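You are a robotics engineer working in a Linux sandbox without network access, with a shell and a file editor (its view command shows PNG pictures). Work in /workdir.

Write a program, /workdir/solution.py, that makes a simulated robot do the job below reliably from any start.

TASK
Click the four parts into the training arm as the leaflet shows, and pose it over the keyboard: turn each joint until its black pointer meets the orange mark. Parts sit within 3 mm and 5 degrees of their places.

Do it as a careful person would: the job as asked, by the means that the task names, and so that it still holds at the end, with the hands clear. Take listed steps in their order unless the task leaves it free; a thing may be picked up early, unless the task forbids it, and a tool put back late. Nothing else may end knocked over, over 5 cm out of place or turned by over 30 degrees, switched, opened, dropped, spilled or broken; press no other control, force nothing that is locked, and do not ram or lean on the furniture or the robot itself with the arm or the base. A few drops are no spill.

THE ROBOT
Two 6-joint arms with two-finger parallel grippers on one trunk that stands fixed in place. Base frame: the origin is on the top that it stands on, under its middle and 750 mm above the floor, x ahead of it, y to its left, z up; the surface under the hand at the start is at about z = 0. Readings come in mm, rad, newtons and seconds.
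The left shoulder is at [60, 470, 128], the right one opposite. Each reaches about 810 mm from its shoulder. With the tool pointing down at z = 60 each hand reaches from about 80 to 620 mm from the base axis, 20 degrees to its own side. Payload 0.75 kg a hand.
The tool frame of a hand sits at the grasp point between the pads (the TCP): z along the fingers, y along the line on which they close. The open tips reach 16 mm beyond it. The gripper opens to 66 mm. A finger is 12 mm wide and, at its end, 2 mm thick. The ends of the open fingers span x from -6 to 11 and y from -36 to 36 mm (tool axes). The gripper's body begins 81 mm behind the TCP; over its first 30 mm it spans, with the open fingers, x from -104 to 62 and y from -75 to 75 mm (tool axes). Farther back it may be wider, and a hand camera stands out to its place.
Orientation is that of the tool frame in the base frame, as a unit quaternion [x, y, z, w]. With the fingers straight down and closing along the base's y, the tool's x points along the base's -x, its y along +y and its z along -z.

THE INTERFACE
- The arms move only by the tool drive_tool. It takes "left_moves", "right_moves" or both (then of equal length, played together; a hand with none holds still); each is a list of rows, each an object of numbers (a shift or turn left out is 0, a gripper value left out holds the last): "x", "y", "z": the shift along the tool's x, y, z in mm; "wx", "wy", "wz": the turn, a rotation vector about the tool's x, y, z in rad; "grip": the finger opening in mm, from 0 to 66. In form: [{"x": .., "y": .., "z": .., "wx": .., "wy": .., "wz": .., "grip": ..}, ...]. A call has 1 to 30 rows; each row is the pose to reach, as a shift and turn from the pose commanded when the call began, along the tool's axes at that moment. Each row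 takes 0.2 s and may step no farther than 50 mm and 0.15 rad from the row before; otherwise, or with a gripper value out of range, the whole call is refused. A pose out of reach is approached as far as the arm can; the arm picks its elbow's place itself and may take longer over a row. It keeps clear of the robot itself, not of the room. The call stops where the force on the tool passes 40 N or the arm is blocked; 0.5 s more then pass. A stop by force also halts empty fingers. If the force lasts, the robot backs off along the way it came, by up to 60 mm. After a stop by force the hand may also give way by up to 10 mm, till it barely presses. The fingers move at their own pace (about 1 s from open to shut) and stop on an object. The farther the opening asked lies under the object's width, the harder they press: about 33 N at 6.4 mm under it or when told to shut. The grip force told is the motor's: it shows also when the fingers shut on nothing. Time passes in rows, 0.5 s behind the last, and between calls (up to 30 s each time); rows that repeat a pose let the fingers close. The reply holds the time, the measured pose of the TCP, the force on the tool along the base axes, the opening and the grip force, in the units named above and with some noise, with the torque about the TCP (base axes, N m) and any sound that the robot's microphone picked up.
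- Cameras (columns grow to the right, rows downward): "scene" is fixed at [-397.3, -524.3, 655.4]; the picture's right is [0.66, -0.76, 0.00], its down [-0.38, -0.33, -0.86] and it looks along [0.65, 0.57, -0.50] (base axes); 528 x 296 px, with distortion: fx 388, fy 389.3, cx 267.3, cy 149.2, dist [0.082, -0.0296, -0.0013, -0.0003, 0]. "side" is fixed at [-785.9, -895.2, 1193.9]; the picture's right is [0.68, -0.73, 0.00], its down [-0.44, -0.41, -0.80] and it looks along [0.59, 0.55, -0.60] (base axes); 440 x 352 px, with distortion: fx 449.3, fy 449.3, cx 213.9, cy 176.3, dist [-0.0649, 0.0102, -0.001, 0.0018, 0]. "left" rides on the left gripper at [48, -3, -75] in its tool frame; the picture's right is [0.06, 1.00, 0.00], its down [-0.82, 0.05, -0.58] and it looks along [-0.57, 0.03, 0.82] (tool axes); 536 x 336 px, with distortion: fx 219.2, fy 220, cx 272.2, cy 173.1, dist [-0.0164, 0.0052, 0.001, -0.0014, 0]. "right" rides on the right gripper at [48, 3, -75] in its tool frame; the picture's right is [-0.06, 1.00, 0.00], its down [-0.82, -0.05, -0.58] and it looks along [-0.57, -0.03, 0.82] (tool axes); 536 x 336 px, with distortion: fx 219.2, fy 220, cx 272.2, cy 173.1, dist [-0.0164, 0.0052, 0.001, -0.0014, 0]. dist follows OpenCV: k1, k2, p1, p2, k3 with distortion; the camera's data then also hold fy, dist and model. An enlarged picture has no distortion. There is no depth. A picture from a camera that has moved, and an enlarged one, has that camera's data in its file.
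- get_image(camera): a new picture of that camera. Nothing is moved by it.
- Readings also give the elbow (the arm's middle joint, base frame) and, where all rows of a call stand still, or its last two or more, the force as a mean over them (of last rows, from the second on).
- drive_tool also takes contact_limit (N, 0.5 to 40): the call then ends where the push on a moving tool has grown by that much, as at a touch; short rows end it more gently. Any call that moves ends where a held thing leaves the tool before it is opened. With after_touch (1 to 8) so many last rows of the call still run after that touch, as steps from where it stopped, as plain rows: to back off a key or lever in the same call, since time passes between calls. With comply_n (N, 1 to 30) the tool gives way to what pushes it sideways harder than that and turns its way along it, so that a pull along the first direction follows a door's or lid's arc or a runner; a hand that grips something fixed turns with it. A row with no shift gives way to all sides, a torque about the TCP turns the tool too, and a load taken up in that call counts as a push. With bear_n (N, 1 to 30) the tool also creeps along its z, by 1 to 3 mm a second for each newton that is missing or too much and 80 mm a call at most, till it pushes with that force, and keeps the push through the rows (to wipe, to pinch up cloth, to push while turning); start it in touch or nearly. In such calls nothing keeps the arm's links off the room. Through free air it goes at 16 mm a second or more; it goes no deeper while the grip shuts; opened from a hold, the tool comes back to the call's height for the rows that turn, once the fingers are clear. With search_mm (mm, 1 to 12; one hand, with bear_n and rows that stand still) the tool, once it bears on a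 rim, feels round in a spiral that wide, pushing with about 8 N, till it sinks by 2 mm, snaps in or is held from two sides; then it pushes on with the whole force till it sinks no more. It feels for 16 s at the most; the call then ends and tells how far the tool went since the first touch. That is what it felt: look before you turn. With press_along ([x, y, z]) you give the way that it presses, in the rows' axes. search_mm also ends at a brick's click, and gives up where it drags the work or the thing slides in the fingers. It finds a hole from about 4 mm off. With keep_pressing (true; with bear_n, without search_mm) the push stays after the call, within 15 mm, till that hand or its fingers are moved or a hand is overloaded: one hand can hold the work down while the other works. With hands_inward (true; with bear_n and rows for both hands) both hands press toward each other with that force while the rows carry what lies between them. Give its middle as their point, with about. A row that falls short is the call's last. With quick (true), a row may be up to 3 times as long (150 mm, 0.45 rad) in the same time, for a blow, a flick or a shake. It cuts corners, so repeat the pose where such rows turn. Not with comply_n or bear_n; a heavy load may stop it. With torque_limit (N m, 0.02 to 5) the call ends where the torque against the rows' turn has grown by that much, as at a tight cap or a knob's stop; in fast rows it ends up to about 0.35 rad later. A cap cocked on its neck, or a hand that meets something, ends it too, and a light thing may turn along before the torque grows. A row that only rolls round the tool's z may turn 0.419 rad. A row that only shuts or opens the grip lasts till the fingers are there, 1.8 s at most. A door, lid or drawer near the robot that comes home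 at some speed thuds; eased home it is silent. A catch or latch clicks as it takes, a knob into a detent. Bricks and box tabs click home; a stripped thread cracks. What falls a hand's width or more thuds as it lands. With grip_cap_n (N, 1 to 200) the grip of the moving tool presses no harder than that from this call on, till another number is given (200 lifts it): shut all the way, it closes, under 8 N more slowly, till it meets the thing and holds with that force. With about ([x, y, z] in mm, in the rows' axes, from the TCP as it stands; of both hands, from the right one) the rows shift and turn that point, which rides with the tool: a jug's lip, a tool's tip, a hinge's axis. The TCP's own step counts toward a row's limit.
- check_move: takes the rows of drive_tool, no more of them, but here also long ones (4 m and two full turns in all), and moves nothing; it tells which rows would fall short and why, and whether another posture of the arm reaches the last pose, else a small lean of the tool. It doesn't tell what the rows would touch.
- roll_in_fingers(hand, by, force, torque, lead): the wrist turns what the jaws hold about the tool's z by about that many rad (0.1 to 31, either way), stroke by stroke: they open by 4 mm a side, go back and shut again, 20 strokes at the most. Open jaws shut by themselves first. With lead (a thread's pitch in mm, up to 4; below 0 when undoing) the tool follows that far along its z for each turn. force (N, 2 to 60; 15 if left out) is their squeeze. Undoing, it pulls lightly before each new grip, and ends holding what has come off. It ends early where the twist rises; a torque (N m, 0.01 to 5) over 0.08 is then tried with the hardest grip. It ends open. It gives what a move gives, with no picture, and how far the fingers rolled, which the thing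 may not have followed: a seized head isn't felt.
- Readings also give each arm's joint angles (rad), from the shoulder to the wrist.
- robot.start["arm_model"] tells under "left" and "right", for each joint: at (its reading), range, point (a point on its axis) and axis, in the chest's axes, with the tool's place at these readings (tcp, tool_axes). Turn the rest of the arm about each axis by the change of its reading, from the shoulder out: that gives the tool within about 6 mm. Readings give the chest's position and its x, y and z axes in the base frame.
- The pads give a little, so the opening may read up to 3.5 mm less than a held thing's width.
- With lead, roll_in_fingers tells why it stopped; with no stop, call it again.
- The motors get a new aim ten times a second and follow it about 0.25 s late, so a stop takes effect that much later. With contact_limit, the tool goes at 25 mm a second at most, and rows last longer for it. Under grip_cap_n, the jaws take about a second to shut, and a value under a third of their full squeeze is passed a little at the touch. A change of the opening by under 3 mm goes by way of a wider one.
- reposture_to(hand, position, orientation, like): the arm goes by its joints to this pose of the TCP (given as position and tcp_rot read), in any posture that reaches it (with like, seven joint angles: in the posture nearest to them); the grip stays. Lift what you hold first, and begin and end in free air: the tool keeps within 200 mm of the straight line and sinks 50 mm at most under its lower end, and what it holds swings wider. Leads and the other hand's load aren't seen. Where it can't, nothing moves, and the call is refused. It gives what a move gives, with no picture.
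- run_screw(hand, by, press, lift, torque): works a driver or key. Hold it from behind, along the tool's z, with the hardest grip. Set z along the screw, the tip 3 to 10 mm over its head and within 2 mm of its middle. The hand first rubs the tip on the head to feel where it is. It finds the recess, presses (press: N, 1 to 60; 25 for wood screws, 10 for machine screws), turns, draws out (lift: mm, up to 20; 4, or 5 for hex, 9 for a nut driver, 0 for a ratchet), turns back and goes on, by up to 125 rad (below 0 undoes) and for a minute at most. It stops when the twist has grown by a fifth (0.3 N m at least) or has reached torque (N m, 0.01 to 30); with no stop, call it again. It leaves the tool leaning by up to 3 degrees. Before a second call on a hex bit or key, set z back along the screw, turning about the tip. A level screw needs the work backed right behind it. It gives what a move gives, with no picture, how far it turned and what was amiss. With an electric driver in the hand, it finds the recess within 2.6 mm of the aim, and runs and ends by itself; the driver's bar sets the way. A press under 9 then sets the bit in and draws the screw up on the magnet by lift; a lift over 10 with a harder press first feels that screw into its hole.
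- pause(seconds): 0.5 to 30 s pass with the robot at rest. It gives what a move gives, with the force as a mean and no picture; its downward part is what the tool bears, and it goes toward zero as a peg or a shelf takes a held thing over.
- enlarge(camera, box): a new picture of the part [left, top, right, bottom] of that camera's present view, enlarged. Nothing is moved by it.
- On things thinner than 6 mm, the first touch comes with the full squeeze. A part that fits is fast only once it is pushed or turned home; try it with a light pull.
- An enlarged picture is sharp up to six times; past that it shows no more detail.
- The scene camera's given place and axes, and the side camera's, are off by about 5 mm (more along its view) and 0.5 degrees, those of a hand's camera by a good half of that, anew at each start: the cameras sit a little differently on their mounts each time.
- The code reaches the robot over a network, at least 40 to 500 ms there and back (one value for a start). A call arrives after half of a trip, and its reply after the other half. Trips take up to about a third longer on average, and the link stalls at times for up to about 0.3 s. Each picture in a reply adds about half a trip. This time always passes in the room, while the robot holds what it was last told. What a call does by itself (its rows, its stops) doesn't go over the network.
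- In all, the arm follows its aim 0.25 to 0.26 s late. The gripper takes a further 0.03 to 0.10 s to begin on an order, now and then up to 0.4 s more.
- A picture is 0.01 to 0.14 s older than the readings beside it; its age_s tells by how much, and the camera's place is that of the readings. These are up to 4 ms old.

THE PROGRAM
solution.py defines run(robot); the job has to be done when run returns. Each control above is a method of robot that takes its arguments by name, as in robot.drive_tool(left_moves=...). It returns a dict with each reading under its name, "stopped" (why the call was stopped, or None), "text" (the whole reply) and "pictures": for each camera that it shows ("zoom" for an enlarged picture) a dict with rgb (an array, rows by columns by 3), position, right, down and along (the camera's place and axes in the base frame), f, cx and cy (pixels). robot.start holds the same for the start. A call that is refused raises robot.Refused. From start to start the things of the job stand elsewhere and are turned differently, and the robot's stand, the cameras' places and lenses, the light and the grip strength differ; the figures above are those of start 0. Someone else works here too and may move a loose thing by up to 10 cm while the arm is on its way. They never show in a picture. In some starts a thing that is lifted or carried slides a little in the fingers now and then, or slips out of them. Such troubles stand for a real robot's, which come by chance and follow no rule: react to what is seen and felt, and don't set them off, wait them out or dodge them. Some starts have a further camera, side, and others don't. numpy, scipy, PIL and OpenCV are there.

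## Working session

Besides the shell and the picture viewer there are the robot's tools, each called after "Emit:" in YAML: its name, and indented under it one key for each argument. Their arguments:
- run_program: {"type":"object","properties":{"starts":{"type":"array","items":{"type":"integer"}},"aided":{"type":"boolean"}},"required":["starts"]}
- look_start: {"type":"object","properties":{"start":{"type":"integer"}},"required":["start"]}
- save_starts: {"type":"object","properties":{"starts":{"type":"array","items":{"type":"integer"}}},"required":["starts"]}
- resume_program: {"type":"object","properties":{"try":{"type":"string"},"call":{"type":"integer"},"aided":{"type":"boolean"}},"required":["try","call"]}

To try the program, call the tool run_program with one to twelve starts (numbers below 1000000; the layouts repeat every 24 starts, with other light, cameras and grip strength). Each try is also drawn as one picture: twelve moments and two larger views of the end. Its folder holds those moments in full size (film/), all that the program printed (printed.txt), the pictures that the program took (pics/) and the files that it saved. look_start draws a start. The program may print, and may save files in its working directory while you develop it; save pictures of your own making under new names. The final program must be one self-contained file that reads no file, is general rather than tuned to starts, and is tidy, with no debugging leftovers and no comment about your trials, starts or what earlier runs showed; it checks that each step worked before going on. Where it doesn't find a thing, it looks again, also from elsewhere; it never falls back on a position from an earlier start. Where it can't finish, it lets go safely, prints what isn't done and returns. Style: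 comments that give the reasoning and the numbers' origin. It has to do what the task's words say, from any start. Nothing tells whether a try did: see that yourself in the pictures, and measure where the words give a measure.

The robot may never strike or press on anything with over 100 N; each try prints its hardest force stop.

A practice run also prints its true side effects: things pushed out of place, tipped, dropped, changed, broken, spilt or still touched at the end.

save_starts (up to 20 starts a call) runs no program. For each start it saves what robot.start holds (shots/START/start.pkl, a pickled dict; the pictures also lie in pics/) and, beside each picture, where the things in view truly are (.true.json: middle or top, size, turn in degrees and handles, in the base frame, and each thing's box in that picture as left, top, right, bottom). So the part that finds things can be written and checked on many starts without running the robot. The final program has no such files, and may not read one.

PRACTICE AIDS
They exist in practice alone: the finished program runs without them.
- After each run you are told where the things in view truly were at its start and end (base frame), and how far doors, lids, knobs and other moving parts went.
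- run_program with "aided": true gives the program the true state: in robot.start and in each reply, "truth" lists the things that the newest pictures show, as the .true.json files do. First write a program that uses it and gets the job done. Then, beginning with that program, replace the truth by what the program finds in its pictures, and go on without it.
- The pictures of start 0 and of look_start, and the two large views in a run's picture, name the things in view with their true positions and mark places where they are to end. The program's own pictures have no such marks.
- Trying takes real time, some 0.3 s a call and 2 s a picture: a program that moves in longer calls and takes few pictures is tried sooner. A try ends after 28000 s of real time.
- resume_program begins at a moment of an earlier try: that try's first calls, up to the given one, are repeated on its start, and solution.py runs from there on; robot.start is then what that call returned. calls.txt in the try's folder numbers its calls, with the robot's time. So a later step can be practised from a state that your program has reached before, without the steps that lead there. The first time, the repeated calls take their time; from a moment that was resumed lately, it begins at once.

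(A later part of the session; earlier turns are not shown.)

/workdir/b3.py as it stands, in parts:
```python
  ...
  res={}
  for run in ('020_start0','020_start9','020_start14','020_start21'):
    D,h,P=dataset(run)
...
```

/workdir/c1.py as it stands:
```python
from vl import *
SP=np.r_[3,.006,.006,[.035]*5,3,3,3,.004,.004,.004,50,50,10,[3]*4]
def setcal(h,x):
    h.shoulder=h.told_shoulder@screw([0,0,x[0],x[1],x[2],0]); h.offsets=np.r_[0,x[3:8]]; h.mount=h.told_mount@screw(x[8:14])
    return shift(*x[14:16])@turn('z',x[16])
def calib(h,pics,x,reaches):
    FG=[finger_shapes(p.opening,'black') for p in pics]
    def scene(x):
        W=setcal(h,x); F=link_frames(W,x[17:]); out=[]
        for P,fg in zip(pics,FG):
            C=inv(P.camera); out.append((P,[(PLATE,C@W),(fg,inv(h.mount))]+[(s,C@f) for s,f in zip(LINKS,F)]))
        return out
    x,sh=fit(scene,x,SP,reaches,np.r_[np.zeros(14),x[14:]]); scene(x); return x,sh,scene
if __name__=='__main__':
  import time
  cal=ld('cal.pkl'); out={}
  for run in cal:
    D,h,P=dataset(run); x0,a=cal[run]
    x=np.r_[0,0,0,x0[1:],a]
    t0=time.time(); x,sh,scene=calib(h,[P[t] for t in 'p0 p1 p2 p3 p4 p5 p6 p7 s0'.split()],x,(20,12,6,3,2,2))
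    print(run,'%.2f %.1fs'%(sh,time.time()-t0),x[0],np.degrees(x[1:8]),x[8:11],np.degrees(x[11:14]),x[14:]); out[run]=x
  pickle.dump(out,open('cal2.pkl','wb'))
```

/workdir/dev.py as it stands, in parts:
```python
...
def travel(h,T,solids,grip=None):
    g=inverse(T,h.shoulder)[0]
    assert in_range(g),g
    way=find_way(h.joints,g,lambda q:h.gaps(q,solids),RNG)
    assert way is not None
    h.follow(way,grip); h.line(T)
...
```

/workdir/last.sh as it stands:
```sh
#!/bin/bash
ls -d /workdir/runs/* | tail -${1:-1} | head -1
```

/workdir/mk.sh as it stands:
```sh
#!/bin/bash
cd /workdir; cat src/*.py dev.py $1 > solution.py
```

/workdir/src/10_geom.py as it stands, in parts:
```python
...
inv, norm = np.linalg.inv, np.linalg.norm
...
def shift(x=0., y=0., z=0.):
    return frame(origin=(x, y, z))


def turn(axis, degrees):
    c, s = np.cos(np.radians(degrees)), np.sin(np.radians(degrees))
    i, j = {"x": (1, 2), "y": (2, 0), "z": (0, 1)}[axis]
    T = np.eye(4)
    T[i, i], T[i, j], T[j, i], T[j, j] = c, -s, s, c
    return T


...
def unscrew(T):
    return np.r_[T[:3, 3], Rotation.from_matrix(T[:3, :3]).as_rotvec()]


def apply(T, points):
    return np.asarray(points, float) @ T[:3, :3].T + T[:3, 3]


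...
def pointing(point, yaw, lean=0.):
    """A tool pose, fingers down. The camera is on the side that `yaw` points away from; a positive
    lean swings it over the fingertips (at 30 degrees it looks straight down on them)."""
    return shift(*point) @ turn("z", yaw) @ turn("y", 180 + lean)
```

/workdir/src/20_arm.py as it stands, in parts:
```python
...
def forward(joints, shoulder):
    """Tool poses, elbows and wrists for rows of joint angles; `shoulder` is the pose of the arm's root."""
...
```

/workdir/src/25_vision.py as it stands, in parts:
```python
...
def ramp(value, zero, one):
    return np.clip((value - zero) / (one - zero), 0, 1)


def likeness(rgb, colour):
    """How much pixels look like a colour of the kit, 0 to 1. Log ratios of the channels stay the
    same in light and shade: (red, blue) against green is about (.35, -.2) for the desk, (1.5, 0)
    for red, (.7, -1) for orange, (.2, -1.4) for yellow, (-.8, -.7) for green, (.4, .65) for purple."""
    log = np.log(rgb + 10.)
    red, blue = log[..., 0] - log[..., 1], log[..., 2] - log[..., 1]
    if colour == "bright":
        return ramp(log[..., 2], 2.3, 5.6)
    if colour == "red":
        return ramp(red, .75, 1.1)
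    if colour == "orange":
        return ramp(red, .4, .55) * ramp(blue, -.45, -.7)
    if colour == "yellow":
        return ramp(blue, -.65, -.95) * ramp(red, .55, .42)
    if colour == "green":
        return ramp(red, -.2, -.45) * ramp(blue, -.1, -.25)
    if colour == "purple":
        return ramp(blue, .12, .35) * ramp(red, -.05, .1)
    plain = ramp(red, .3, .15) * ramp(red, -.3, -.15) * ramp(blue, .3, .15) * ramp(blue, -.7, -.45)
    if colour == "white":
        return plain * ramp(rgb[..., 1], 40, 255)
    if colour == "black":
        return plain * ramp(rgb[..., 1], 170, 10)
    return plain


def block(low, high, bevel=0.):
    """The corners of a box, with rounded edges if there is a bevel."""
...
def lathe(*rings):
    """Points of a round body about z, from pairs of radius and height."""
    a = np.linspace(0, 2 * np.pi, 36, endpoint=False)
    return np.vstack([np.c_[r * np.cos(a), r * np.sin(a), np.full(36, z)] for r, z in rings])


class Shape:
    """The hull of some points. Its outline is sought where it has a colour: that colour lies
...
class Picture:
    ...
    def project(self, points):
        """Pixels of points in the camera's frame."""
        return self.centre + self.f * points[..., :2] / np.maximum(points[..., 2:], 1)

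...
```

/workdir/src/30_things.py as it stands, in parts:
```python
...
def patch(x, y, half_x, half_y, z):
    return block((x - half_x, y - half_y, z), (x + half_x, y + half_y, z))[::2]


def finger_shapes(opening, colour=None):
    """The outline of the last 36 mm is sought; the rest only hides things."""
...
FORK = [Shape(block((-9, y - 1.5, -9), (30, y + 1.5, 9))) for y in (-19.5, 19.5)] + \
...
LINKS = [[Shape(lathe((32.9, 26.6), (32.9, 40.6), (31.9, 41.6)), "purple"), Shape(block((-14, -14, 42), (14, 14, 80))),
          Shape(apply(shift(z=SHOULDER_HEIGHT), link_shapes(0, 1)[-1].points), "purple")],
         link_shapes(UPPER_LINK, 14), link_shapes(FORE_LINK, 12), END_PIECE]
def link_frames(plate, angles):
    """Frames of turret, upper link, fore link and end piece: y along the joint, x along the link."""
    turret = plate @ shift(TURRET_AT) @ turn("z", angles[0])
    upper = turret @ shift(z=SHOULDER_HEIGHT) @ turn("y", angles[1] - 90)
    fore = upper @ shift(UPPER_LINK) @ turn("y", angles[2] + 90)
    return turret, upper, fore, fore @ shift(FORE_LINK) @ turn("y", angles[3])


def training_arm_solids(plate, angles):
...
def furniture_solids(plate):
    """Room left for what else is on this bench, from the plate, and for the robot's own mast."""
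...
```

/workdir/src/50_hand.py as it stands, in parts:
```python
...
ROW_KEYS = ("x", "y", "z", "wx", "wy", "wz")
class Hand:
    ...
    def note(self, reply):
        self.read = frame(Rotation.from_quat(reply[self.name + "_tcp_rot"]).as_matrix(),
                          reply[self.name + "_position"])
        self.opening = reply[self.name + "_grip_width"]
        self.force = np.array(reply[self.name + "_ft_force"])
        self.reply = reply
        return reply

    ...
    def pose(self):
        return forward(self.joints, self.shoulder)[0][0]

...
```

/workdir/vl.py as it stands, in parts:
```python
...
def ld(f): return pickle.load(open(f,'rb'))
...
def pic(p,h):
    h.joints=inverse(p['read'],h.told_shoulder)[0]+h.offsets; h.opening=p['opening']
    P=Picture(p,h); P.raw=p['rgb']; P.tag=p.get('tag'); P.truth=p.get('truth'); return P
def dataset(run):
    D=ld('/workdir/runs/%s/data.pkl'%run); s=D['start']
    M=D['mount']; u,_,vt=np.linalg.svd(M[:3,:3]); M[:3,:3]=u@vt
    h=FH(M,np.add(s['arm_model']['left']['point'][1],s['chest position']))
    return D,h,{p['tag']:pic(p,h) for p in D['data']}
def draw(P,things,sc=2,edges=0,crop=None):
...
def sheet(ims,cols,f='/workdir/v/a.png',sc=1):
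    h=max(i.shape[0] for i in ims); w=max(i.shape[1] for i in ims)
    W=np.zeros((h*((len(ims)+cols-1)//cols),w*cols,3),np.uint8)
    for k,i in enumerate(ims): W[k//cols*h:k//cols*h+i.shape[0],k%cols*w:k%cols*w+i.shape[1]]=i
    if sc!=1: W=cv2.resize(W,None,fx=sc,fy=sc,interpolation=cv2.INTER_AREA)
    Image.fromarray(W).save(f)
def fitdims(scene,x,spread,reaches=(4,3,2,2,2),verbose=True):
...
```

```bash
cd /workdir && cat > c2.py <<'EOF'
from c1 import *
cal=ld('cal2.pkl'); S={}
for run in cal:
    D,h,P=dataset(run); W=setcal(h,cal[run]); S[run]=D,h,P,W
def battery(d):
    a,b,c,r,sx,z0,z1=d
    return [Shape(block((-a,-b,0),(a,b,c),r),'black')]+[Shape(block((-sx,y,z0),(sx,y,z1))[[0,1,2,3]],'yellow') for y in (-b-.1,b+.1)]
def radio(d):
    a,b,c,r,r0,r1,z=d
    return [Shape(block((-a,-b,0),(a,b,c),r),'green'),Shape(lathe((r0,c),(r1,z)),'black')]
def lamp(d):
    a,z0,rc,z1,rd,z2,r3,z3,r4,z4=d
    return [Shape(block((-a,-a,0),(a,a,z0)),'black'),Shape(lathe((rc,z0),(rc,z1)),'black'),Shape(lathe((rd,z1),(rd,z2),(r3,z3),(r4,z4)),'red')]
def stylus(d):
    r,z0,z1,r2,z2=d
    return [Shape(lathe((r,z0),(r,z1),(r2,z2)),'yellow')]
print(battery([25,14,36,1,24,27,34])[1].points)
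ims=[]
for name,tag,mk,d0,skip in (('battery pack','bat',battery,[25,14,36,1,24,28,35],14),('radio receiver','rad',radio,[15,8,36,1.2,2.3,1.8,50],0.5),('signal lamp','sig',lamp,[6,10,10,18,9,26,8,29,5,31],21),('stylus','sty',stylus,[7.5,60,84,6,86],.5)):
    V=[]
    for run,(D,h,P,W) in S.items():
        if run.endswith('t%s'%skip): continue
        t=D['truth'][name]; c=np.array(t['centre'],float); z=round(c[2]-{'bat':18,'rad':25,'sig':16,'sty':43}[tag])
        T=W@shift(-170,-D['y0'])@shift(c[0],c[1],z)@turn('z',t['yaw'])
        V.append((T,[P[k] for k in P if k.startswith(tag)],h))
    n=len(d0)
    def scene(x):
        sh=mk(x[:n]); out=[]; k=n
        for T,ps,h in V:
            T=T@shift(*x[k:k+2])@turn('z',x[k+2]); k+=3
            for p in ps:
                out.append((p,[(sh,inv(p.camera)@shift(*x[k:k+3])@T)])); k+=3
        return out
    sp=np.concatenate([[1]*n]+[[3,3,3]+[.3]*3*len(ps) for _,ps,_ in V])
    x,sd=fitdims(scene,np.r_[d0,np.zeros(len(sp)-n)],sp,(10,6,4,3,2,2))
    print(name,x[:n],sd[:n],'\n',x[n:])
    Z=scene(x)
    for i in (0,1,2,len(Z)-1):
        p,th=Z[i]; u=p.project(apply(th[0][1],[0,0,18 if tag!='sty' else 72])); ims.append(draw(p,th,2,3,(*u,200,200 if tag=='bat' else 170) if tag in('bat','rad') else (*u,200,130)))
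sheet(ims,4)
EOF
python c2.py
```

```text
[[-24.  -14.1  27. ]
 [-24.  -14.1  34. ]
 [ 24.  -14.1  27. ]
 [ 24.  -14.1  34. ]]
share 0.60 median 0.20
battery pack [24.77 13.65 36.34  1.63 24.   27.79 35.53] [0.08 0.05 0.21 0.23 0.09 0.19 0.18] 
 [-0.33 -0.46 -0.2  -0.24  0.16  0.09  0.23 -0.16  0.08 -0.82  0.28 -0.04 -0.24  0.12  0.46  0.24 -0.11 -0.07 -0.27 -0.09  0.01  0.12  0.21 -0.15 -0.12 -0.21 -0.14]
share 0.88 median 0.23
radio receiver [14.96  7.88 34.49  1.46  2.71  1.91 49.86] [0.09 0.06 0.17 0.22 0.06 0.07 0.2 ] 
 [ 0.09 -0.74 -0.29 -0.17  0.6  -0.49  0.17 -0.6  -0.04 -0.72 -0.83 -0.38 -0.    0.01 -0.08 -0.01  0.12 -0.47 -0.    0.    0.02  0.16  0.21  0.55 -0.26 -0.51  0.34  0.26
  0.51  0.24]
share 0.83 median 0.17
signal lamp [ 5.45 10.22  9.81 18.44  8.92 26.45  8.49 29.22  5.   31.  ] [0.1  0.27 0.06 0.24 0.05 0.68 0.12 0.28 1.   1.  ] 
 [ 0.04  0.1   0.42 -0.09  0.02 -0.    0.09 -0.02  0.   -0.14  0.71  0.46 -0.15 -0.   -0.04  0.15  0.01  0.09 -0.32  0.08 -0.52 -0.21 -0.19  0.17  0.21  0.19  0.13]
share 1.00 median 0.13
stylus [ 7.54 60.75 84.58  7.03 85.78] [0.03 0.19 0.3  0.16 0.24] 
 [-0.28 -0.07  0.11  0.06  0.04 -0.04 -0.06 -0.04 -0.08  0.88  0.61  0.13 -0.12 -0.05  0.02  0.13  0.06  0.13 -0.36  0.59 -0.51 -0.04  0.04  0.05  0.04 -0.03  0.09 -0.42
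  0.84 -0.12  0.01 -0.02 -0.04 -0.01  0.03 -0.02]
```

View /workdir/v/a.png

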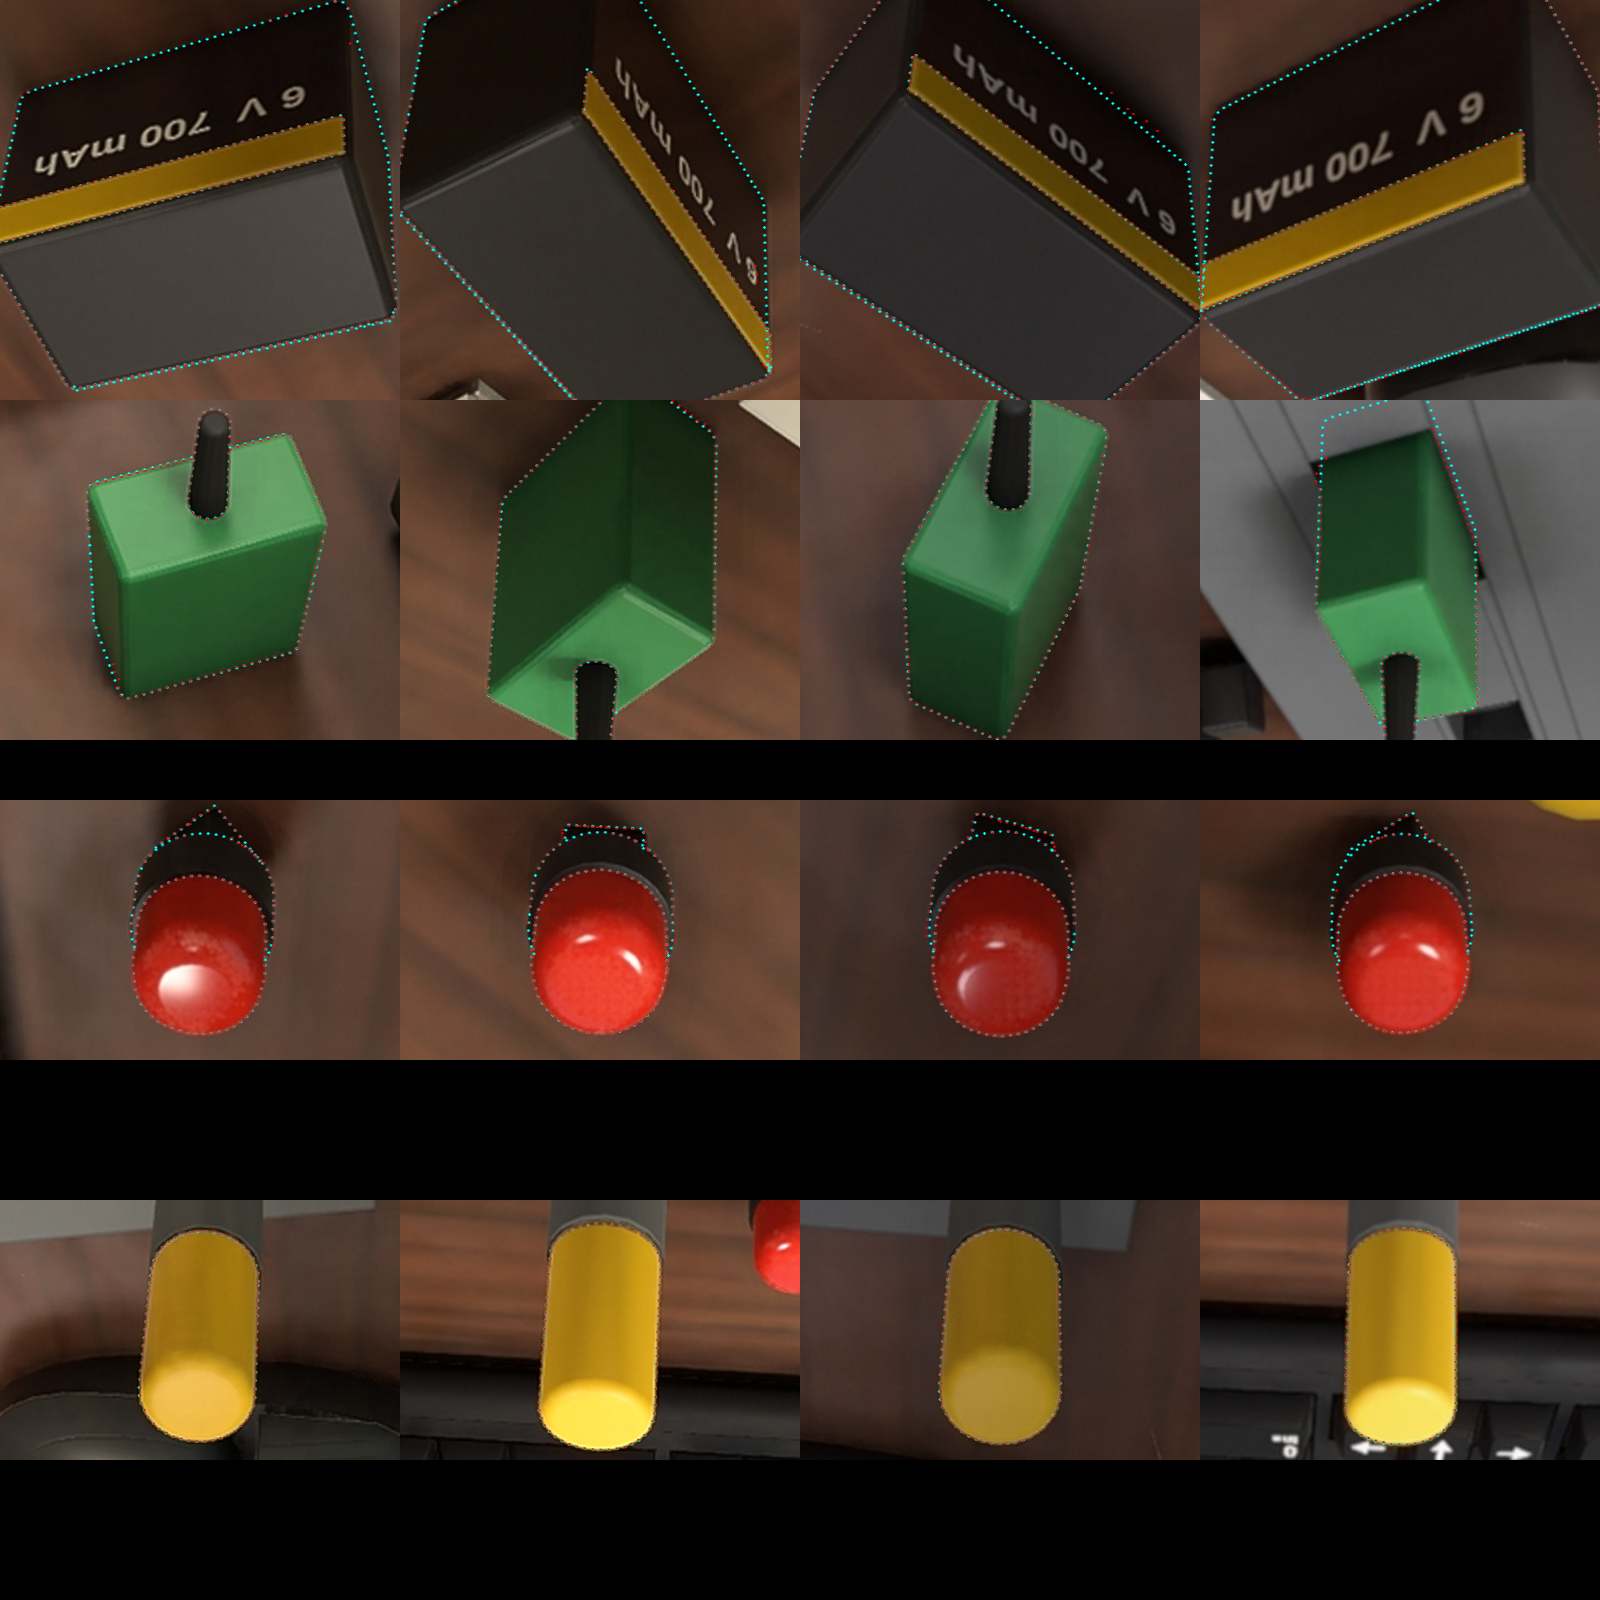

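```bash
cd /workdir && python - <<'EOF'
s=open('/workdir/src/25_vision.py').read()
s=s.replace('''        return plain * ramp(rgb[..., 1], 170, 10)''','''        return .5 * plain * ramp(rgb[..., 1], 170, 10) + .5 * ramp(log[..., 0], 5.2, 3.)''')
open('/workdir/src/25_vision.py','w').write(s)
EOF
cat > c3.py <<'EOF'
from c1 import *
cal=ld('cal2.pkl'); V=[]
for run in cal:
    D,h,P=dataset(run); W=setcal(h,cal[run])
    for t in ('s0','s5'): V.append((P[t],W,cal[run][17:]))
    if run=='020_start0':
        for f,a in (('021_start0/g3-15',[15,59.6,-44.9,-45]),('021_start0/top',[15,59.6,-44,-21.5]),('016_start0/g3-15',[15,59.6,-44.9,-45]),('016_start0/g20',[15,0,45,-45]),('016_start0/g2-45',[15,59.6,0,-45])):
            V.append((pic(ld('runs/%s.pkl'%f),h),W,np.array(a,float)))
def endp(d):
    e0,e1,ew,e2,e3,sx,sa,hx,hr,b=d
    return FORK+[Shape(block((e0,-ew,e2),(e1,ew,e3),b),'purple'),Shape(patch(sx,0,sa,sa,e3),'bright',True),Shape(apply(shift(hx),lathe((hr,e3))),'bright',True)]
n=10; cache={}
def scene(x):
    k=x[:n].tobytes()
    if k not in cache: cache[k]=endp(x[:n])
    out=[]
    for i,(p,W,a) in enumerate(V):
        y=x[n+7*i:n+7*i+7]; F=link_frames(shift(*y[:3])@W,a+y[3:]); C=inv(p.camera)
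        out.append((p,[(finger_shapes(p.opening),inv(p.hand.mount))]+[(s,C@f) for s,f in zip(LINKS[:3]+[cache[k]],F)]))
    return out
x,sd=fitdims(scene,np.r_[40,96,13,-12,12,57,6.5,84,4.5,1.5,np.zeros(7*len(V))],np.r_[[2]*9,.5,[.4,.4,.4,.5,.4,.4,.4]*len(V)],(12,8,5,3,2,2))
print(x[:n],sd[:n]); print(x[n:].reshape(-1,7))
Z=scene(x); ims=[]
for i in (0,1,2,3,4,5,6,7):
    p,th=Z[i]; u=p.project(apply(th[-1][1],[60,0,0])); ims.append(draw(p,th,2,3,(*u,200,250)))
sheet(ims,4)
EOF
python c3.py
```

```text
share 0.82 median 0.28
[ 39.25  95.75  14.01 -10.83  10.55  53.98   6.32  81.8    4.37   1.59] [0.3  0.23 0.07 0.55 0.31 0.15 0.06 0.18 0.07 0.35]
[[ 0.07 -0.   -0.02  0.03 -0.06  0.07  0.06]
 [-0.31  0.27  0.07 -0.05  0.23 -0.01  0.02]
 [-0.65 -0.14 -0.15  0.09 -0.1   0.38 -0.27]
 [ 0.35  0.11 -0.18  0.27  0.96  0.19  0.06]
 [-0.11 -0.05  0.06 -0.08 -0.15  0.1   0.01]
 [ 0.15  0.08 -0.04  0.18  0.12 -0.25 -0.07]
 [-0.05  0.04 -0.13 -0.31  0.43  0.22  0.01]
 [ 0.17 -0.01 -0.04 -0.05 -0.03  0.17 -0.01]
 [-0.32  0.53  0.25 -0.04  0.39 -0.18  0.  ]
 [ 0.12  0.01  0.02 -0.19 -0.15 -0.1  -0.05]
 [-0.29  0.07  0.03 -0.7   0.22 -0.14 -0.03]
 [-0.01  0.08  0.03 -0.17 -0.   -0.09  0.05]
 [-0.05 -0.16  0.13 -0.18  0.18  0.14  0.03]]
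```

View /workdir/v/a.png

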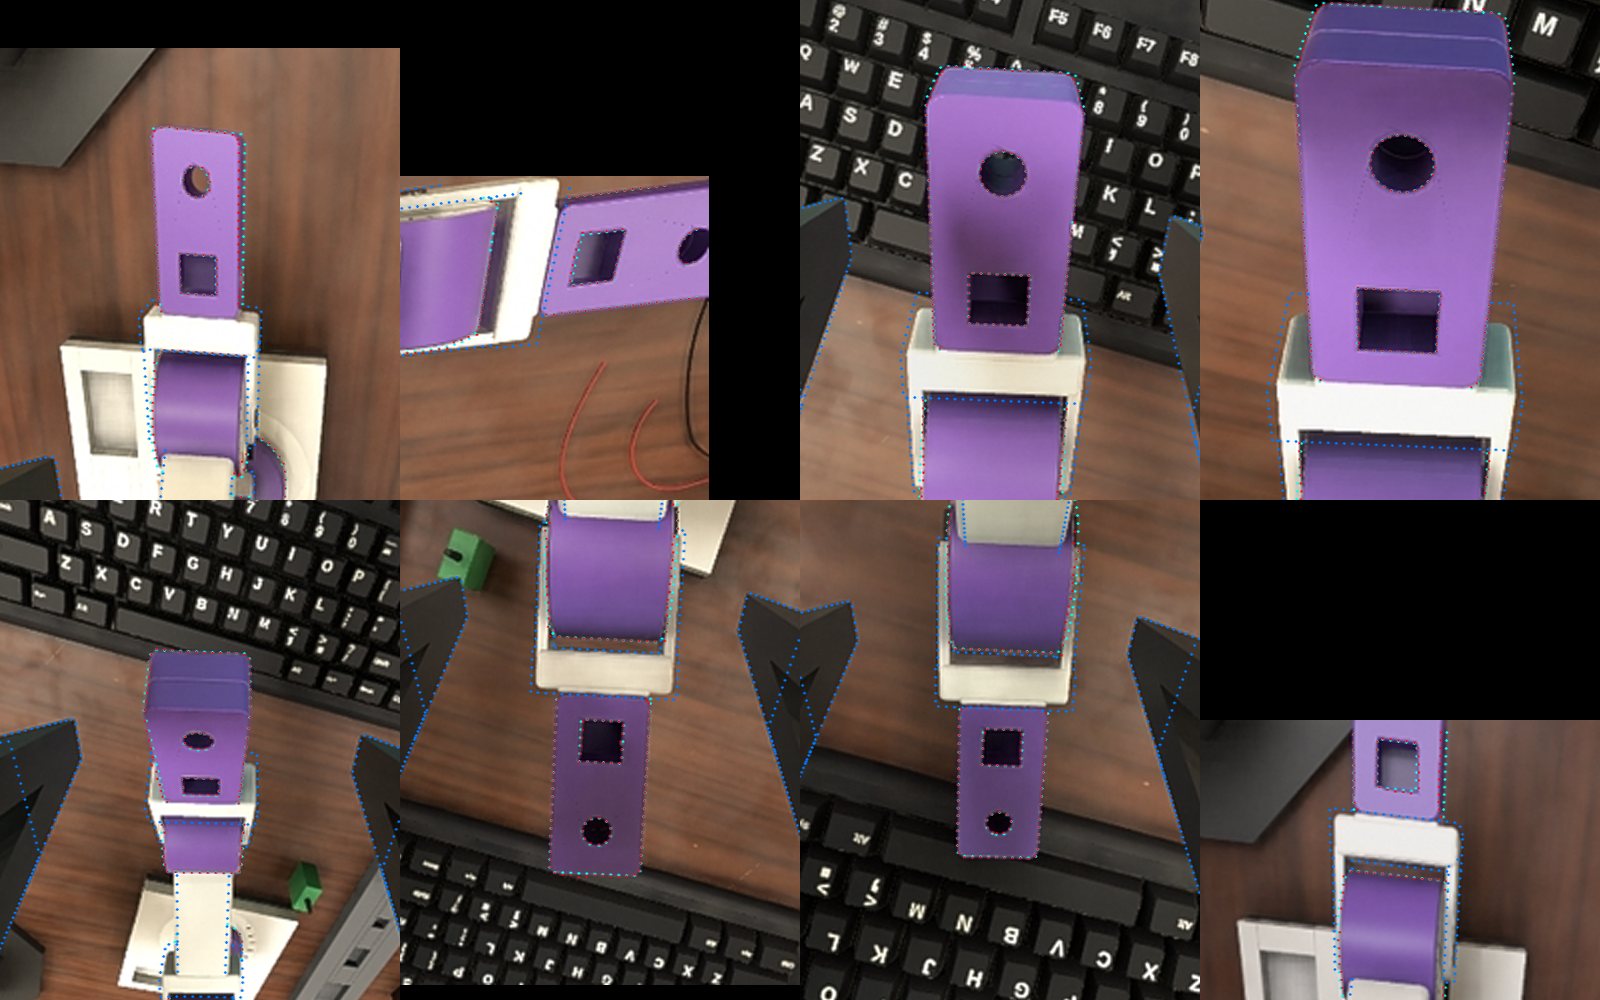

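```bash
cd /workdir && cat > e12.py <<'EOF'
def run(robot):
    L=Hand(robot,'left')
    W=shift(170,210,0)
    sol=training_arm_solids(W,[15,60,-44,-21])+furniture_solids(W)
    travel(L,pointing((465,283,215),195,0),sol,grip=18)
    q=L.joints; q0=q.copy(); log=[]
    def step(dq,rows=1):
        nonlocal q
        A=forward(q,L.told_shoulder)[0][0]
        R=[dict(zip(ROW_KEYS,map(float,unscrew(inv(A)@forward(q+dq*(k+1)/rows,L.told_shoulder)[0][0])))) for k in range(rows)]
        r=L.note(robot.drive_tool(left_moves=R)); q=q+dq
        log.append((q-q0,L.joints-q0,r['left_joint angles'],L.pose[:3,3],r['time_s']))
    s=np.array([1,1,1,1,1,1.])*1e-3
    for k in range(28): step(s)
    for k in range(8): step(s*0)
    for k in range(40): step(-s)
    for k in range(10): step(s*4,4)
    for k in range(10): step(-s*4,1)
    for l in log: print('%5.1f'%(l[0][0]*1e3),l[1]*1e3,' lag',(l[0]-l[1])*1e3)
    print(L.reply['left_tcp_rot'],L.reply['left_position'],L.reply['left_joint angles'])
    print('\n'*3000)
EOF
./mk.sh e12.py; tail -5 runs/021_start0/calls.txt
```

```text
119 151.8 s drive_tool
120 153.1 s drive_tool
121 153.4 s enlarge
122 154.1 s get_image
123 154.5 s enlarge
```

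Emit:
resume_program:
  try: "021_start0"
  call: 121

```text
start 0: the program ran to its end; ended at 259 s after 98 calls; force stops 0; side effects: none; picture: runs/022_start0/film.png
truly, at the start (base frame, mm): battery pack middle [152.0, -51.0, 18.0], turned -7.0 degrees; radio receiver middle [282.0, 144.0, 25.0], turned 177.0 degrees; signal lamp middle [366.0, 90.0, 16.0], turned 40.0 degrees; stylus middle [307.0, 53.0, 63.0], turned 2.0 degrees; usb stick middle [372.0, -192.0, 154.0], turned -177.0 degrees; training arm elbow middle [192.0, 274.0, 166.0], turned to 45.0 degrees (shut -75.0, open 45.0); training arm wrist middle [192.0, 348.0, 145.0], turned to -45.0 degrees (shut -75.0, open 75.0); training arm shoulder middle [192.0, 210.0, 196.0], turned to 0.0 degrees (shut -30.0, open 75.0); left mouse button middle [322.0, -44.0, 23.0], slid to -0.0 (shut 0.0, open 1.0); scroll wheel middle [325.0, -59.0, 22.0], turned to -0.0 degrees (shut 0.0, open 360.0); right mouse button middle [318.0, -73.0, 23.0], slid to -0.0 (shut 0.0, open 1.0); disc tray middle [451.0, -214.0, 262.0], slid to 0.0 (shut 0.0, open 130.0); mouse middle [295.0, -55.0, 18.0], turned -98.0 degrees; keypad point key middle [469.0, 21.0, 20.0], slid to -0.0 (shut 0.0, open 4.0); keypad enter key middle [479.0, 2.0, 21.0], slid to -0.0 (shut 0.0, open 4.0); keypad zero key middle [468.0, 49.0, 20.0], slid to -0.0 (shut 0.0, open 4.0)
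truly, at the end (base frame, mm): battery pack middle [152.0, -51.0, 18.0], turned -7.0 degrees; radio receiver middle [282.0, 144.0, 25.0], turned 177.0 degrees; signal lamp middle [366.0, 90.0, 16.0], turned 40.0 degrees; stylus middle [307.0, 53.0, 63.0], turned 2.0 degrees; training arm wrist middle [463.0, 281.0, 124.0], turned to -43.8 degrees (shut -75.0, open 75.0); training arm elbow middle [388.0, 262.0, 117.0], turned to -44.2 degrees (shut -75.0, open 45.0); letter n key middle [482.0, 273.0, 22.0], slid to -0.0 (shut 0.0, open 4.0); letter b key middle [481.0, 292.0, 22.0], slid to -0.0 (shut 0.0, open 4.0); space key middle [462.0, 290.0, 20.0], slid to -0.0 (shut 0.0, open 4.0); letter m key middle [482.0, 254.0, 22.0], slid to -0.0 (shut 0.0, open 4.0); letter j key middle [501.0, 264.0, 23.0], slid to -0.0 (shut 0.0, open 4.0); letter v key middle [481.0, 311.0, 22.0], slid to -0.0 (shut 0.0, open 4.0); letter k key middle [502.0, 245.0, 23.0], slid to -0.0 (shut 0.0, open 4.0); comma key middle [483.0, 235.0, 22.0], slid to -0.0 (shut 0.0, open 4.0); letter c key middle [481.0, 331.0, 22.0], slid to -0.0 (shut 0.0, open 4.0); letter l key middle [502.0, 226.0, 23.0], slid to -0.0 (shut 0.0, open 4.0)
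truly, parts that move: training arm elbow turns from -75 (shut) to 45 (open) degrees: 45 at the start, -44.7 to 45 on the way, -44.2 at the end; training arm wrist turns from -75 (shut) to 75 (open) degrees: -45 at the start, -45 to -43.8 on the way, -43.8 at the end; training arm shoulder turns from -30 (shut) to 75 (open) degrees: 0 at the start, 0 to 66.8 on the way, 66.8 at the end; left mouse button slides from 0 (shut) to 1 (open) mm: -0 at the start, -0 to -0 on the way, -0 at the end; scroll wheel turns from 0 (shut) to 360 (open) degrees: -0 at the start, -0 to -0 on the way, -0 at the end; right mouse button slides from 0 (shut) to 1 (open) mm: -0 at the start, -0 to -0 on the way, -0 at the end; disc tray slides from 0 (shut) to 130 (open) mm: 0 at the start, 0 to 0 on the way, 0 at the end; keypad point key slides from 0 (shut) to 4 (open) mm: -0 at the start, -0 to -0 on the way, -0 at the end
```

```bash
cd /workdir && grep . $(./last.sh)/printed.txt | cut -c1-220
```

```text
  1.0 [ 0.  -1.5 -0.8 -0.   2.3  2. ]  lag [ 1.   2.5  1.8  1.  -1.3 -1. ]
  2.0 [-0.2 -1.3 -1.8 -0.   3.1  3.8]  lag [ 2.2  3.3  3.8  2.  -1.1 -1.8]
  3.0 [ 0.4 -2.5 -0.3  2.3  6.6  4.5]  lag [ 2.6  5.5  3.3  0.7 -3.6 -1.5]
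  4.0 [ 0.5 -2.1 -1.6  2.3  7.5  4.6]  lag [ 3.5  6.1  5.6  1.7 -3.5 -0.6]
  5.0 [ 0.4 -3.4 -0.3  6.2  5.2  4.7]  lag [ 4.6  8.4  5.3 -1.2 -0.2  0.3]
  6.0 [-0.1 -3.2 -0.9  7.9  6.7  4.4]  lag [ 6.1  9.2  6.9 -1.9 -0.7  1.6]
  7.0 [-0.1 -3.4  1.4  7.9  4.6  4.4]  lag [ 7.1 10.4  5.6 -0.9  2.4  2.6]
  8.0 [ 0.  -4.3  4.7  8.7 12.1  4.6]  lag [ 8.  12.3  3.3 -0.7 -4.1  3.4]
  9.0 [ 2.3 -4.1  4.2  7.  11.4  6.7]  lag [ 6.7 13.1  4.8  2.  -2.4  2.3]
 10.0 [ 3.2 -5.   4.4  7.4  7.6  9.7]  lag [ 6.8 15.   5.6  2.6  2.4  0.3]
 11.0 [ 5.6 -4.7  4.4  8.7 12.9 10.1]  lag [ 5.4 15.7  6.6  2.3 -1.9  0.9]
 12.0 [ 6.1 -3.8  5.  10.4 12.3 10.8]  lag [ 5.9 15.8  7.   1.6 -0.3  1.2]
 13.0 [ 5.9 -4.1  6.2 14.9 11.9 13.2]  lag [ 7.1 17.1  6.8 -1.9  1.1 -0.2]
 14.0 [ 6.7 -3.6  7.1 13.9 12.2 13.9]  lag [ 7.3 17.6  6.9  0.1  1.8  0.1]
 15.0 [ 9.5 -4.1  8.2 13.9 11.5 16.7]  lag [ 5.5 19.1  6.8  1.1  3.5 -1.7]
 16.0 [ 8.5 -3.4  7.5 18.7 19.1 15.8]  lag [ 7.5 19.4  8.5 -2.7 -3.1  0.2]
 17.0 [ 8.7 -3.6  8.2 18.7 18.6 16. ]  lag [ 8.3 20.6  8.8 -1.7 -1.6  1. ]
 18.0 [ 8.9 -5.2 11.  21.4 16.8 18.7]  lag [ 9.1 23.2  7.  -3.4  1.2 -0.7]
 19.0 [10.9 -3.3 10.4 22.1 18.1 18.4]  lag [ 8.1 22.3  8.6 -3.1  0.9  0.6]
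 20.0 [11.1 -3.5 11.4 22.1 17.3 18.6]  lag [ 8.9 23.5  8.6 -2.1  2.7  1.4]
 21.0 [17.  -4.2 13.3 20.2 19.6 26.4]  lag [ 4.  25.2  7.7  0.8  1.4 -5.4]
 22.0 [17.5 -3.6 13.  21.9 20.2 27. ]  lag [ 4.5 25.6  9.   0.1  1.8 -5. ]
 23.0 [18.5 -0.3 16.5 22.6 27.9 26.1]  lag [ 4.5 23.3  6.5  0.4 -4.9 -3.1]
 24.0 [19.2  0.8 15.8 23.7 25.7 26.8]  lag [ 4.8 23.2  8.2  0.3 -1.7 -2.8]
 25.0 [18.5  1.7 14.6 26.1 29.8 28.4]  lag [ 6.5 23.3 10.4 -1.1 -4.8 -3.4]
 26.0 [18.8  1.9 14.7 26.1 29.5 28.6]  lag [ 7.2 24.1 11.3 -0.1 -3.5 -2.6]
 27.0 [20.7  0.4 17.8 26.2 27.8 30.5]  lag [ 6.3 26.6  9.2  0.8 -0.8 -3.5]
 28.0 [21.5 -0.6 19.7 27.3 25.2 31.3]  lag [ 6.5 28.6  8.3  0.7  2.8 -3.3]
 28.0 [22.2  1.4 17.1 26.3 27.6 31.9]  lag [ 5.8 26.6 10.9  1.7  0.4 -3.9]
 28.0 [21.4  2.1 16.7 28.  28.2 31.3]  lag [ 6.6 25.9 11.3  0.  -0.2 -3.3]
 28.0 [21.6  1.9 17.6 28.  27.5 31.5]  lag [ 6.4 26.1 10.4  0.   0.5 -3.5]
 28.0 [22.   1.6 19.2 28.  26.3 31.9]  lag [ 6.  26.4  8.8  0.   1.7 -3.9]
 28.0 [22.2  1.4 19.7 28.  25.9 32.1]  lag [ 5.8 26.6  8.3 -0.   2.1 -4.1]
 28.0 [22.9  2.5 18.8 27.  27.4 32.7]  lag [ 5.1 25.5  9.2  1.   0.6 -4.7]
 28.0 [22.9  2.5 19.5 27.  26.8 30.7]  lag [ 5.1 25.5  8.5  1.   1.2 -2.7]
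 28.0 [22.5  3.  19.2 28.7 27.6 30.5]  lag [ 5.5 25.   8.8 -0.7  0.4 -2.5]
 27.0 [22.7  2.8 19.8 28.7 27.2 30.7]  lag [ 4.3 24.2  7.2 -1.7 -0.2 -3.7]
 26.0 [23.8  3.2 20.3 26.7 29.7 31.6]  lag [ 2.2 22.8  5.7 -0.7 -3.7 -5.6]
 25.0 [23.   5.2 17.4 27.4 33.4 30.9]  lag [ 2.  19.8  7.6 -2.4 -8.4 -5.9]
 24.0 [22.4  4.7 17.3 27.6 29.5 30.3]  lag [ 1.6 19.3  6.7 -3.6 -5.5 -6.3]
 23.0 [22.5  5.2 16.5 25.9 28.8 30.3]  lag [ 0.5 17.8  6.5 -2.9 -5.8 -7.3]
 22.0 [23.4  4.8 17.  24.2 27.6 31. ]  lag [-1.4 17.2  5.  -2.2 -5.6 -9. ]
 21.0 [22.5  5.2 16.1 25.9 29.1 30.3]  lag [-1.5 15.8  4.9 -4.9 -8.1 -9.3]
 20.0 [23.6  5.7 18.4 19.4 17.8 32.7]  lag [ -3.6  14.3   1.6   0.6   2.2 -12.7]
 19.0 [23.   5.9 18.2 20.1 20.5 32.3]  lag [ -4.   13.1   0.8  -1.1  -1.5 -13.3]
 18.0 [21.3  5.9 17.8 20.  20.9 28.6]  lag [ -3.3  12.1   0.2  -2.   -2.9 -10.6]
 17.0 [20.9  5.2 17.5 18.5 16.6 26. ]  lag [-3.9 11.8 -0.5 -1.5  0.4 -9. ]
 16.0 [16.9  4.8 18.  18.4 16.4 22. ]  lag [-0.9 11.2 -2.  -2.4 -0.4 -6. ]
 15.0 [15.1  4.7 17.6 20.1 18.  22.4]  lag [-0.1 10.3 -2.6 -5.1 -3.  -7.4]
 14.0 [13.   4.9 14.1 19.3 18.5 20.3]  lag [ 1.   9.1 -0.1 -5.3 -4.5 -6.3]
 13.0 [13.   5.  12.9 12.4 15.6 17.8]  lag [-0.   8.   0.1  0.6 -2.6 -4.8]
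 12.0 [13.1  3.6 10.3 14.6 16.2 20. ]  lag [-1.1  8.4  1.7 -2.6 -4.2 -8. ]
 11.0 [12.   3.2 10.1 16.6 13.3 19. ]  lag [-1.   7.8  0.9 -5.6 -2.3 -8. ]
 10.0 [10.1  2.6 10.  16.6 14.  17.1]  lag [-0.1  7.4  0.  -6.6 -4.  -7.1]
  9.0 [10.6  3.4  7.  14.6  7.9 17.5]  lag [-1.6  5.6  2.  -5.6  1.1 -8.5]
  8.0 [ 9.3  3.6  5.7 13.5 10.8 16.1]  lag [-1.3  4.4  2.3 -5.5 -2.8 -8.1]
  7.0 [ 7.   3.3  5.8 13.5 11.  13.8]  lag [ 0.   3.7  1.2 -6.5 -4.  -6.8]
  6.0 [ 7.1  3.  -1.4  7.7 12.6 13.8]  lag [-1.1  3.   7.4 -1.7 -6.6 -7.8]
  5.0 [ 6.5  3.5 -3.2  7.7 13.9 13.2]  lag [-1.5  1.5  8.2 -2.7 -8.9 -8.2]
  4.0 [ 5.4  3.1 -2.6  7.4  6.5 12.2]  lag [-1.4  0.9  6.6 -3.4 -2.5 -8.2]
  3.0 [ 4.   1.7 -1.2  8.5  4.8 10.8]  lag [-1.   1.3  4.2 -5.5 -1.8 -7.8]
  2.0 [ 3.1  1.8 -2.4  9.1  8.6 10. ]  lag [-1.1  0.2  4.4 -7.1 -6.6 -8. ]
  1.0 [ 1.  -3.  -1.3  8.3  2.3  5.5]  lag [ 0.   4.   2.3 -7.3 -1.3 -4.5]
  0.0 [-0.5 -3.  -2.9  7.2  5.7  4. ]  lag [ 0.5  3.   2.9 -7.2 -5.7 -4. ]
 -1.0 [-1.6 -4.2 -1.8  8.1 -3.1  3. ]  lag [ 0.6  3.2  0.8 -9.1  2.1 -4. ]
 -2.0 [-1.8 -5.7 -1.8  6.4 -2.6  4.6]  lag [-0.2  3.7 -0.2 -8.4  0.6 -6.6]
 -3.0 [-3.3 -4.2 -5.3  0.3 -2.1  0.7]  lag [ 0.3  1.2  2.3 -3.3 -0.9 -3.7]
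 -4.0 [-3.6 -5.2 -4.5  0.3 -1.9  0.4]  lag [-0.4  1.2  0.5 -4.3 -2.1 -4.4]
 -5.0 [-3.8 -5.  -5.9  0.3 -0.8  0.2]  lag [-1.2 -0.   0.9 -5.3 -4.2 -5.2]
 -6.0 [-6.1 -5.6 -6.4  1.4 -1.5 -2.1]  lag [ 0.1 -0.4  0.4 -7.4 -4.5 -3.9]
 -7.0 [ -5.3  -6.9 -10.3  -0.9   0.   -1.4]  lag [-1.7 -0.1  3.3 -6.1 -7.  -5.6]
 -8.0 [ -7.1  -6.8 -12.8  -0.4  -2.1  -3.2]  lag [-0.9 -1.2  4.8 -7.6 -5.9 -4.8]
 -9.0 [-9.3 -9.1 -9.9  0.7 -4.3 -5.4]  lag [ 0.3  0.1  0.9 -9.7 -4.7 -3.6]
-10.0 [-10.2 -13.2  -9.7  -5.5  -9.2  -6.7]  lag [ 0.2  3.2 -0.3 -4.5 -0.8 -3.3]
-11.0 [-10.4 -11.7 -12.6  -6.6  -6.1  -7. ]  lag [-0.6  0.7  1.6 -4.4 -4.9 -4. ]
-12.0 [ -9.5 -12.6 -13.5  -7.8  -9.9  -6.2]  lag [-2.5  0.6  1.5 -4.2 -2.1 -5.8]
 -8.0 [-11.  -17.8  -8.1  -7.3 -14.6  -7.6]  lag [ 3.   9.8  0.1 -0.7  6.6 -0.4]
 -4.0 [-11.1 -15.4 -10.5   0.   -7.4  -7.2]  lag [ 7.1 11.4  6.5 -4.   3.4  3.2]
  0.0 [ -7.6 -14.2  -4.2  -0.4  -3.3  -3.7]  lag [ 7.6 14.2  4.2  0.4  3.3  3.7]
  4.0 [ -3.5 -15.2  -1.7   1.3   3.6   0.5]  lag [ 7.5 19.2  5.7  2.7  0.4  3.5]
  8.0 [ -0.9 -14.6   2.6   9.8   4.    5.8]  lag [ 8.9 22.6  5.4 -1.8  4.   2.2]
 12.0 [  3.9 -11.7   7.7  11.9  11.4  11. ]  lag [ 8.1 23.7  4.3  0.1  0.6  1. ]
 16.0 [ 6.6 -8.8  8.2 20.4 13.3 14.2]  lag [ 9.4 24.8  7.8 -4.4  2.7  1.8]
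 20.0 [12.9 -3.3 15.5 18.4 15.4 22.3]  lag [ 7.1 23.3  4.5  1.6  4.6 -2.3]
 24.0 [15.8 -2.5 24.6 25.  14.1 25.6]  lag [ 8.2 26.5 -0.6 -1.   9.9 -1.6]
 28.0 [20.6  5.3 26.  26.2 26.4 30.2]  lag [ 7.4 22.7  2.   1.8  1.6 -2.2]
 24.0 [20.7  7.2 23.8 25.2 28.4 30.3]  lag [ 3.3 16.8  0.2 -1.2 -4.4 -6.3]
 20.0 [21.2  7.4 21.6 23.8 24.9 28.7]  lag [-1.2 12.6 -1.6 -3.8 -4.9 -8.7]
 16.0 [15.7  7.6 17.  25.3 18.8 23.3]  lag [ 0.3  8.4 -1.  -9.3 -2.8 -7.3]
 12.0 [12.2  7.5 15.  20.3 13.4 19.4]  lag [-0.2  4.5 -3.  -8.3 -1.4 -7.4]
  8.0 [ 7.3  5.7 11.8 16.5  9.2 14.3]  lag [ 0.7  2.3 -3.8 -8.5 -1.2 -6.3]
  4.0 [ 2.5  2.2 10.2 13.8  3.3  9.6]  lag [ 1.5  1.8 -6.2 -9.8  0.7 -5.6]
  0.0 [-0.9 -5.8  6.   7.6 -4.8  5.8]  lag [ 0.9  5.8 -6.  -7.6  4.8 -5.8]
 -4.0 [-1.4 -5.6 -4.3 -1.9  1.6  4.3]  lag [-2.6  1.6  0.3 -2.1 -5.6 -8.3]
 -8.0 [-7.8 -9.2 -2.2 -0.9 -5.8 -3.9]  lag [-0.2  1.2 -5.8 -7.1 -2.2 -4.1]
-12.0 [-10.4 -15.4  -5.1  -7.8 -15.5  -7. ]  lag [-1.6  3.4 -6.9 -4.2  3.5 -5. ]
[0.991, 0.131, 0.013, 0.016] [465.2, 276.9, 225.3] [0.44, 0.286, 0.0, 1.199, 0.01, 1.616, -2.438]
```

```bash
cd /workdir && cat > e12.py <<'EOF'
def run(robot):
    L=Hand(robot,'left')
    W=shift(170,210,0)
    sol=training_arm_solids(W,[15,60,-44,-45])+furniture_solids(W)
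    travel(L,pointing((465,283,260),195,0),sol,grip=18)
    def series(name,rows,n=14,**o):
        P=[];Q=[]
        for k in range(n):
            r=L.note(robot.drive_tool(left_moves=rows,**o)); P.append(r['left_position']); Q.append(r['left_joint angles'])
        P=np.array(P); Q=np.array(Q)[:,[0,1,3,4,5,6]]*1e3
        print(name); print((P-P[0]).T); print((Q-Q[0]).T.astype(int))
    series('zero',[{}])
    series('tiny',[{'z':.01}])
    series('tiny+rest',[{'z':.01}]*3)
    series('z .5',[{'z':.5}],30)
    series('z .5+rest',[{'z':.5}]*3)
    series('z 2 in 8 rows',[{'z':.25*k} for k in range(1,9)],8)
    series('z 2 limit',[{'z':2}],8,contact_limit=10)
    series('y .3',[{'y':.3}],24)
    series('x .3',[{'x':.3}],24)
    print('\n'*3000)
EOF
./mk.sh e12.py
```

```text
(no output)
```

Emit:
resume_program:
  try: "016_start0"
  call: 100

```text
start 0: the program ran to its end; ended at 308 s after 153 calls; force stops 0; side effects: none; picture: runs/023_start0/film.png
truly, at the start (base frame, mm): battery pack middle [152.0, -51.0, 18.0], turned -7.0 degrees; radio receiver middle [282.0, 144.0, 25.0], turned 177.0 degrees; signal lamp middle [366.0, 90.0, 16.0], turned 40.0 degrees; stylus middle [307.0, 53.0, 63.0], turned 2.0 degrees; usb stick middle [372.0, -192.0, 154.0], turned -177.0 degrees; training arm elbow middle [192.0, 274.0, 166.0], turned to 45.0 degrees (shut -75.0, open 45.0); training arm wrist middle [192.0, 348.0, 145.0], turned to -45.0 degrees (shut -75.0, open 75.0); training arm shoulder middle [192.0, 210.0, 196.0], turned to 0.0 degrees (shut -30.0, open 75.0); left mouse button middle [322.0, -44.0, 23.0], slid to -0.0 (shut 0.0, open 1.0); scroll wheel middle [325.0, -59.0, 22.0], turned to -0.0 degrees (shut 0.0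, open 360.0); right mouse button middle [318.0, -73.0, 23.0], slid to -0.0 (shut 0.0, open 1.0); disc tray middle [451.0, -214.0, 262.0], slid to 0.0 (shut 0.0, open 130.0); mouse middle [295.0, -55.0, 18.0], turned -98.0 degrees; keypad point key middle [469.0, 21.0, 20.0], slid to -0.0 (shut 0.0, open 4.0); keypad enter key middle [479.0, 2.0, 21.0], slid to -0.0 (shut 0.0, open 4.0); keypad zero key middle [468.0, 49.0, 20.0], slid to -0.0 (shut 0.0, open 4.0)
truly, at the end (base frame, mm): battery pack middle [152.0, -51.0, 18.0], turned -7.0 degrees; radio receiver middle [282.0, 144.0, 25.0], turned 177.0 degrees; signal lamp middle [366.0, 90.0, 16.0], turned 40.0 degrees; stylus middle [307.0, 53.0, 63.0], turned 2.0 degrees; training arm wrist middle [458.0, 281.0, 159.0], turned to -44.8 degrees (shut -75.0, open 75.0); training arm elbow middle [385.0, 262.0, 141.0], turned to -44.6 degrees (shut -75.0, open 45.0); space key middle [462.0, 290.0, 20.0], slid to -0.0 (shut 0.0, open 4.0); letter l key middle [502.0, 226.0, 23.0], slid to -0.0 (shut 0.0, open 4.0); right alt key middle [464.0, 223.0, 20.0], slid to -0.0 (shut 0.0, open 4.0); letter o key middle [521.0, 231.0, 24.0], slid to -0.0 (shut 0.0, open 4.0); period key middle [483.0, 216.0, 22.0], slid to -0.0 (shut 0.0, open 4.0); letter x key middle [480.0, 350.0, 22.0], slid to -0.0 (shut 0.0, open 4.0); semicolon key middle [503.0, 207.0, 23.0], slid to -0.0 (shut 0.0, open 4.0); letter p key middle [521.0, 212.0, 24.0], slid to -0.0 (shut 0.0, open 4.0); left alt key middle [461.0, 356.0, 20.0], slid to -0.0 (shut 0.0, open 4.0); number zero key middle [540.0, 222.0, 26.0], slid to -0.0 (shut 0.0, open 4.0)
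truly, parts that move: training arm elbow turns from -75 (shut) to 45 (open) degrees: 45 at the start, -44.7 to 45 on the way, -44.6 at the end; training arm wrist turns from -75 (shut) to 75 (open) degrees: -45 at the start, -45 to -44.8 on the way, -44.8 at the end; training arm shoulder turns from -30 (shut) to 75 (open) degrees: 0 at the start, 0 to 59.6 on the way, 59.6 at the end; left mouse button slides from 0 (shut) to 1 (open) mm: -0 at the start, -0 to -0 on the way, -0 at the end; scroll wheel turns from 0 (shut) to 360 (open) degrees: -0 at the start, -0 to -0 on the way, -0 at the end; right mouse button slides from 0 (shut) to 1 (open) mm: -0 at the start, -0 to -0 on the way, -0 at the end; disc tray slides from 0 (shut) to 130 (open) mm: 0 at the start, 0 to 0 on the way, 0 at the end; keypad point key slides from 0 (shut) to 4 (open) mm: -0 at the start, -0 to -0 on the way, -0 at the end
```

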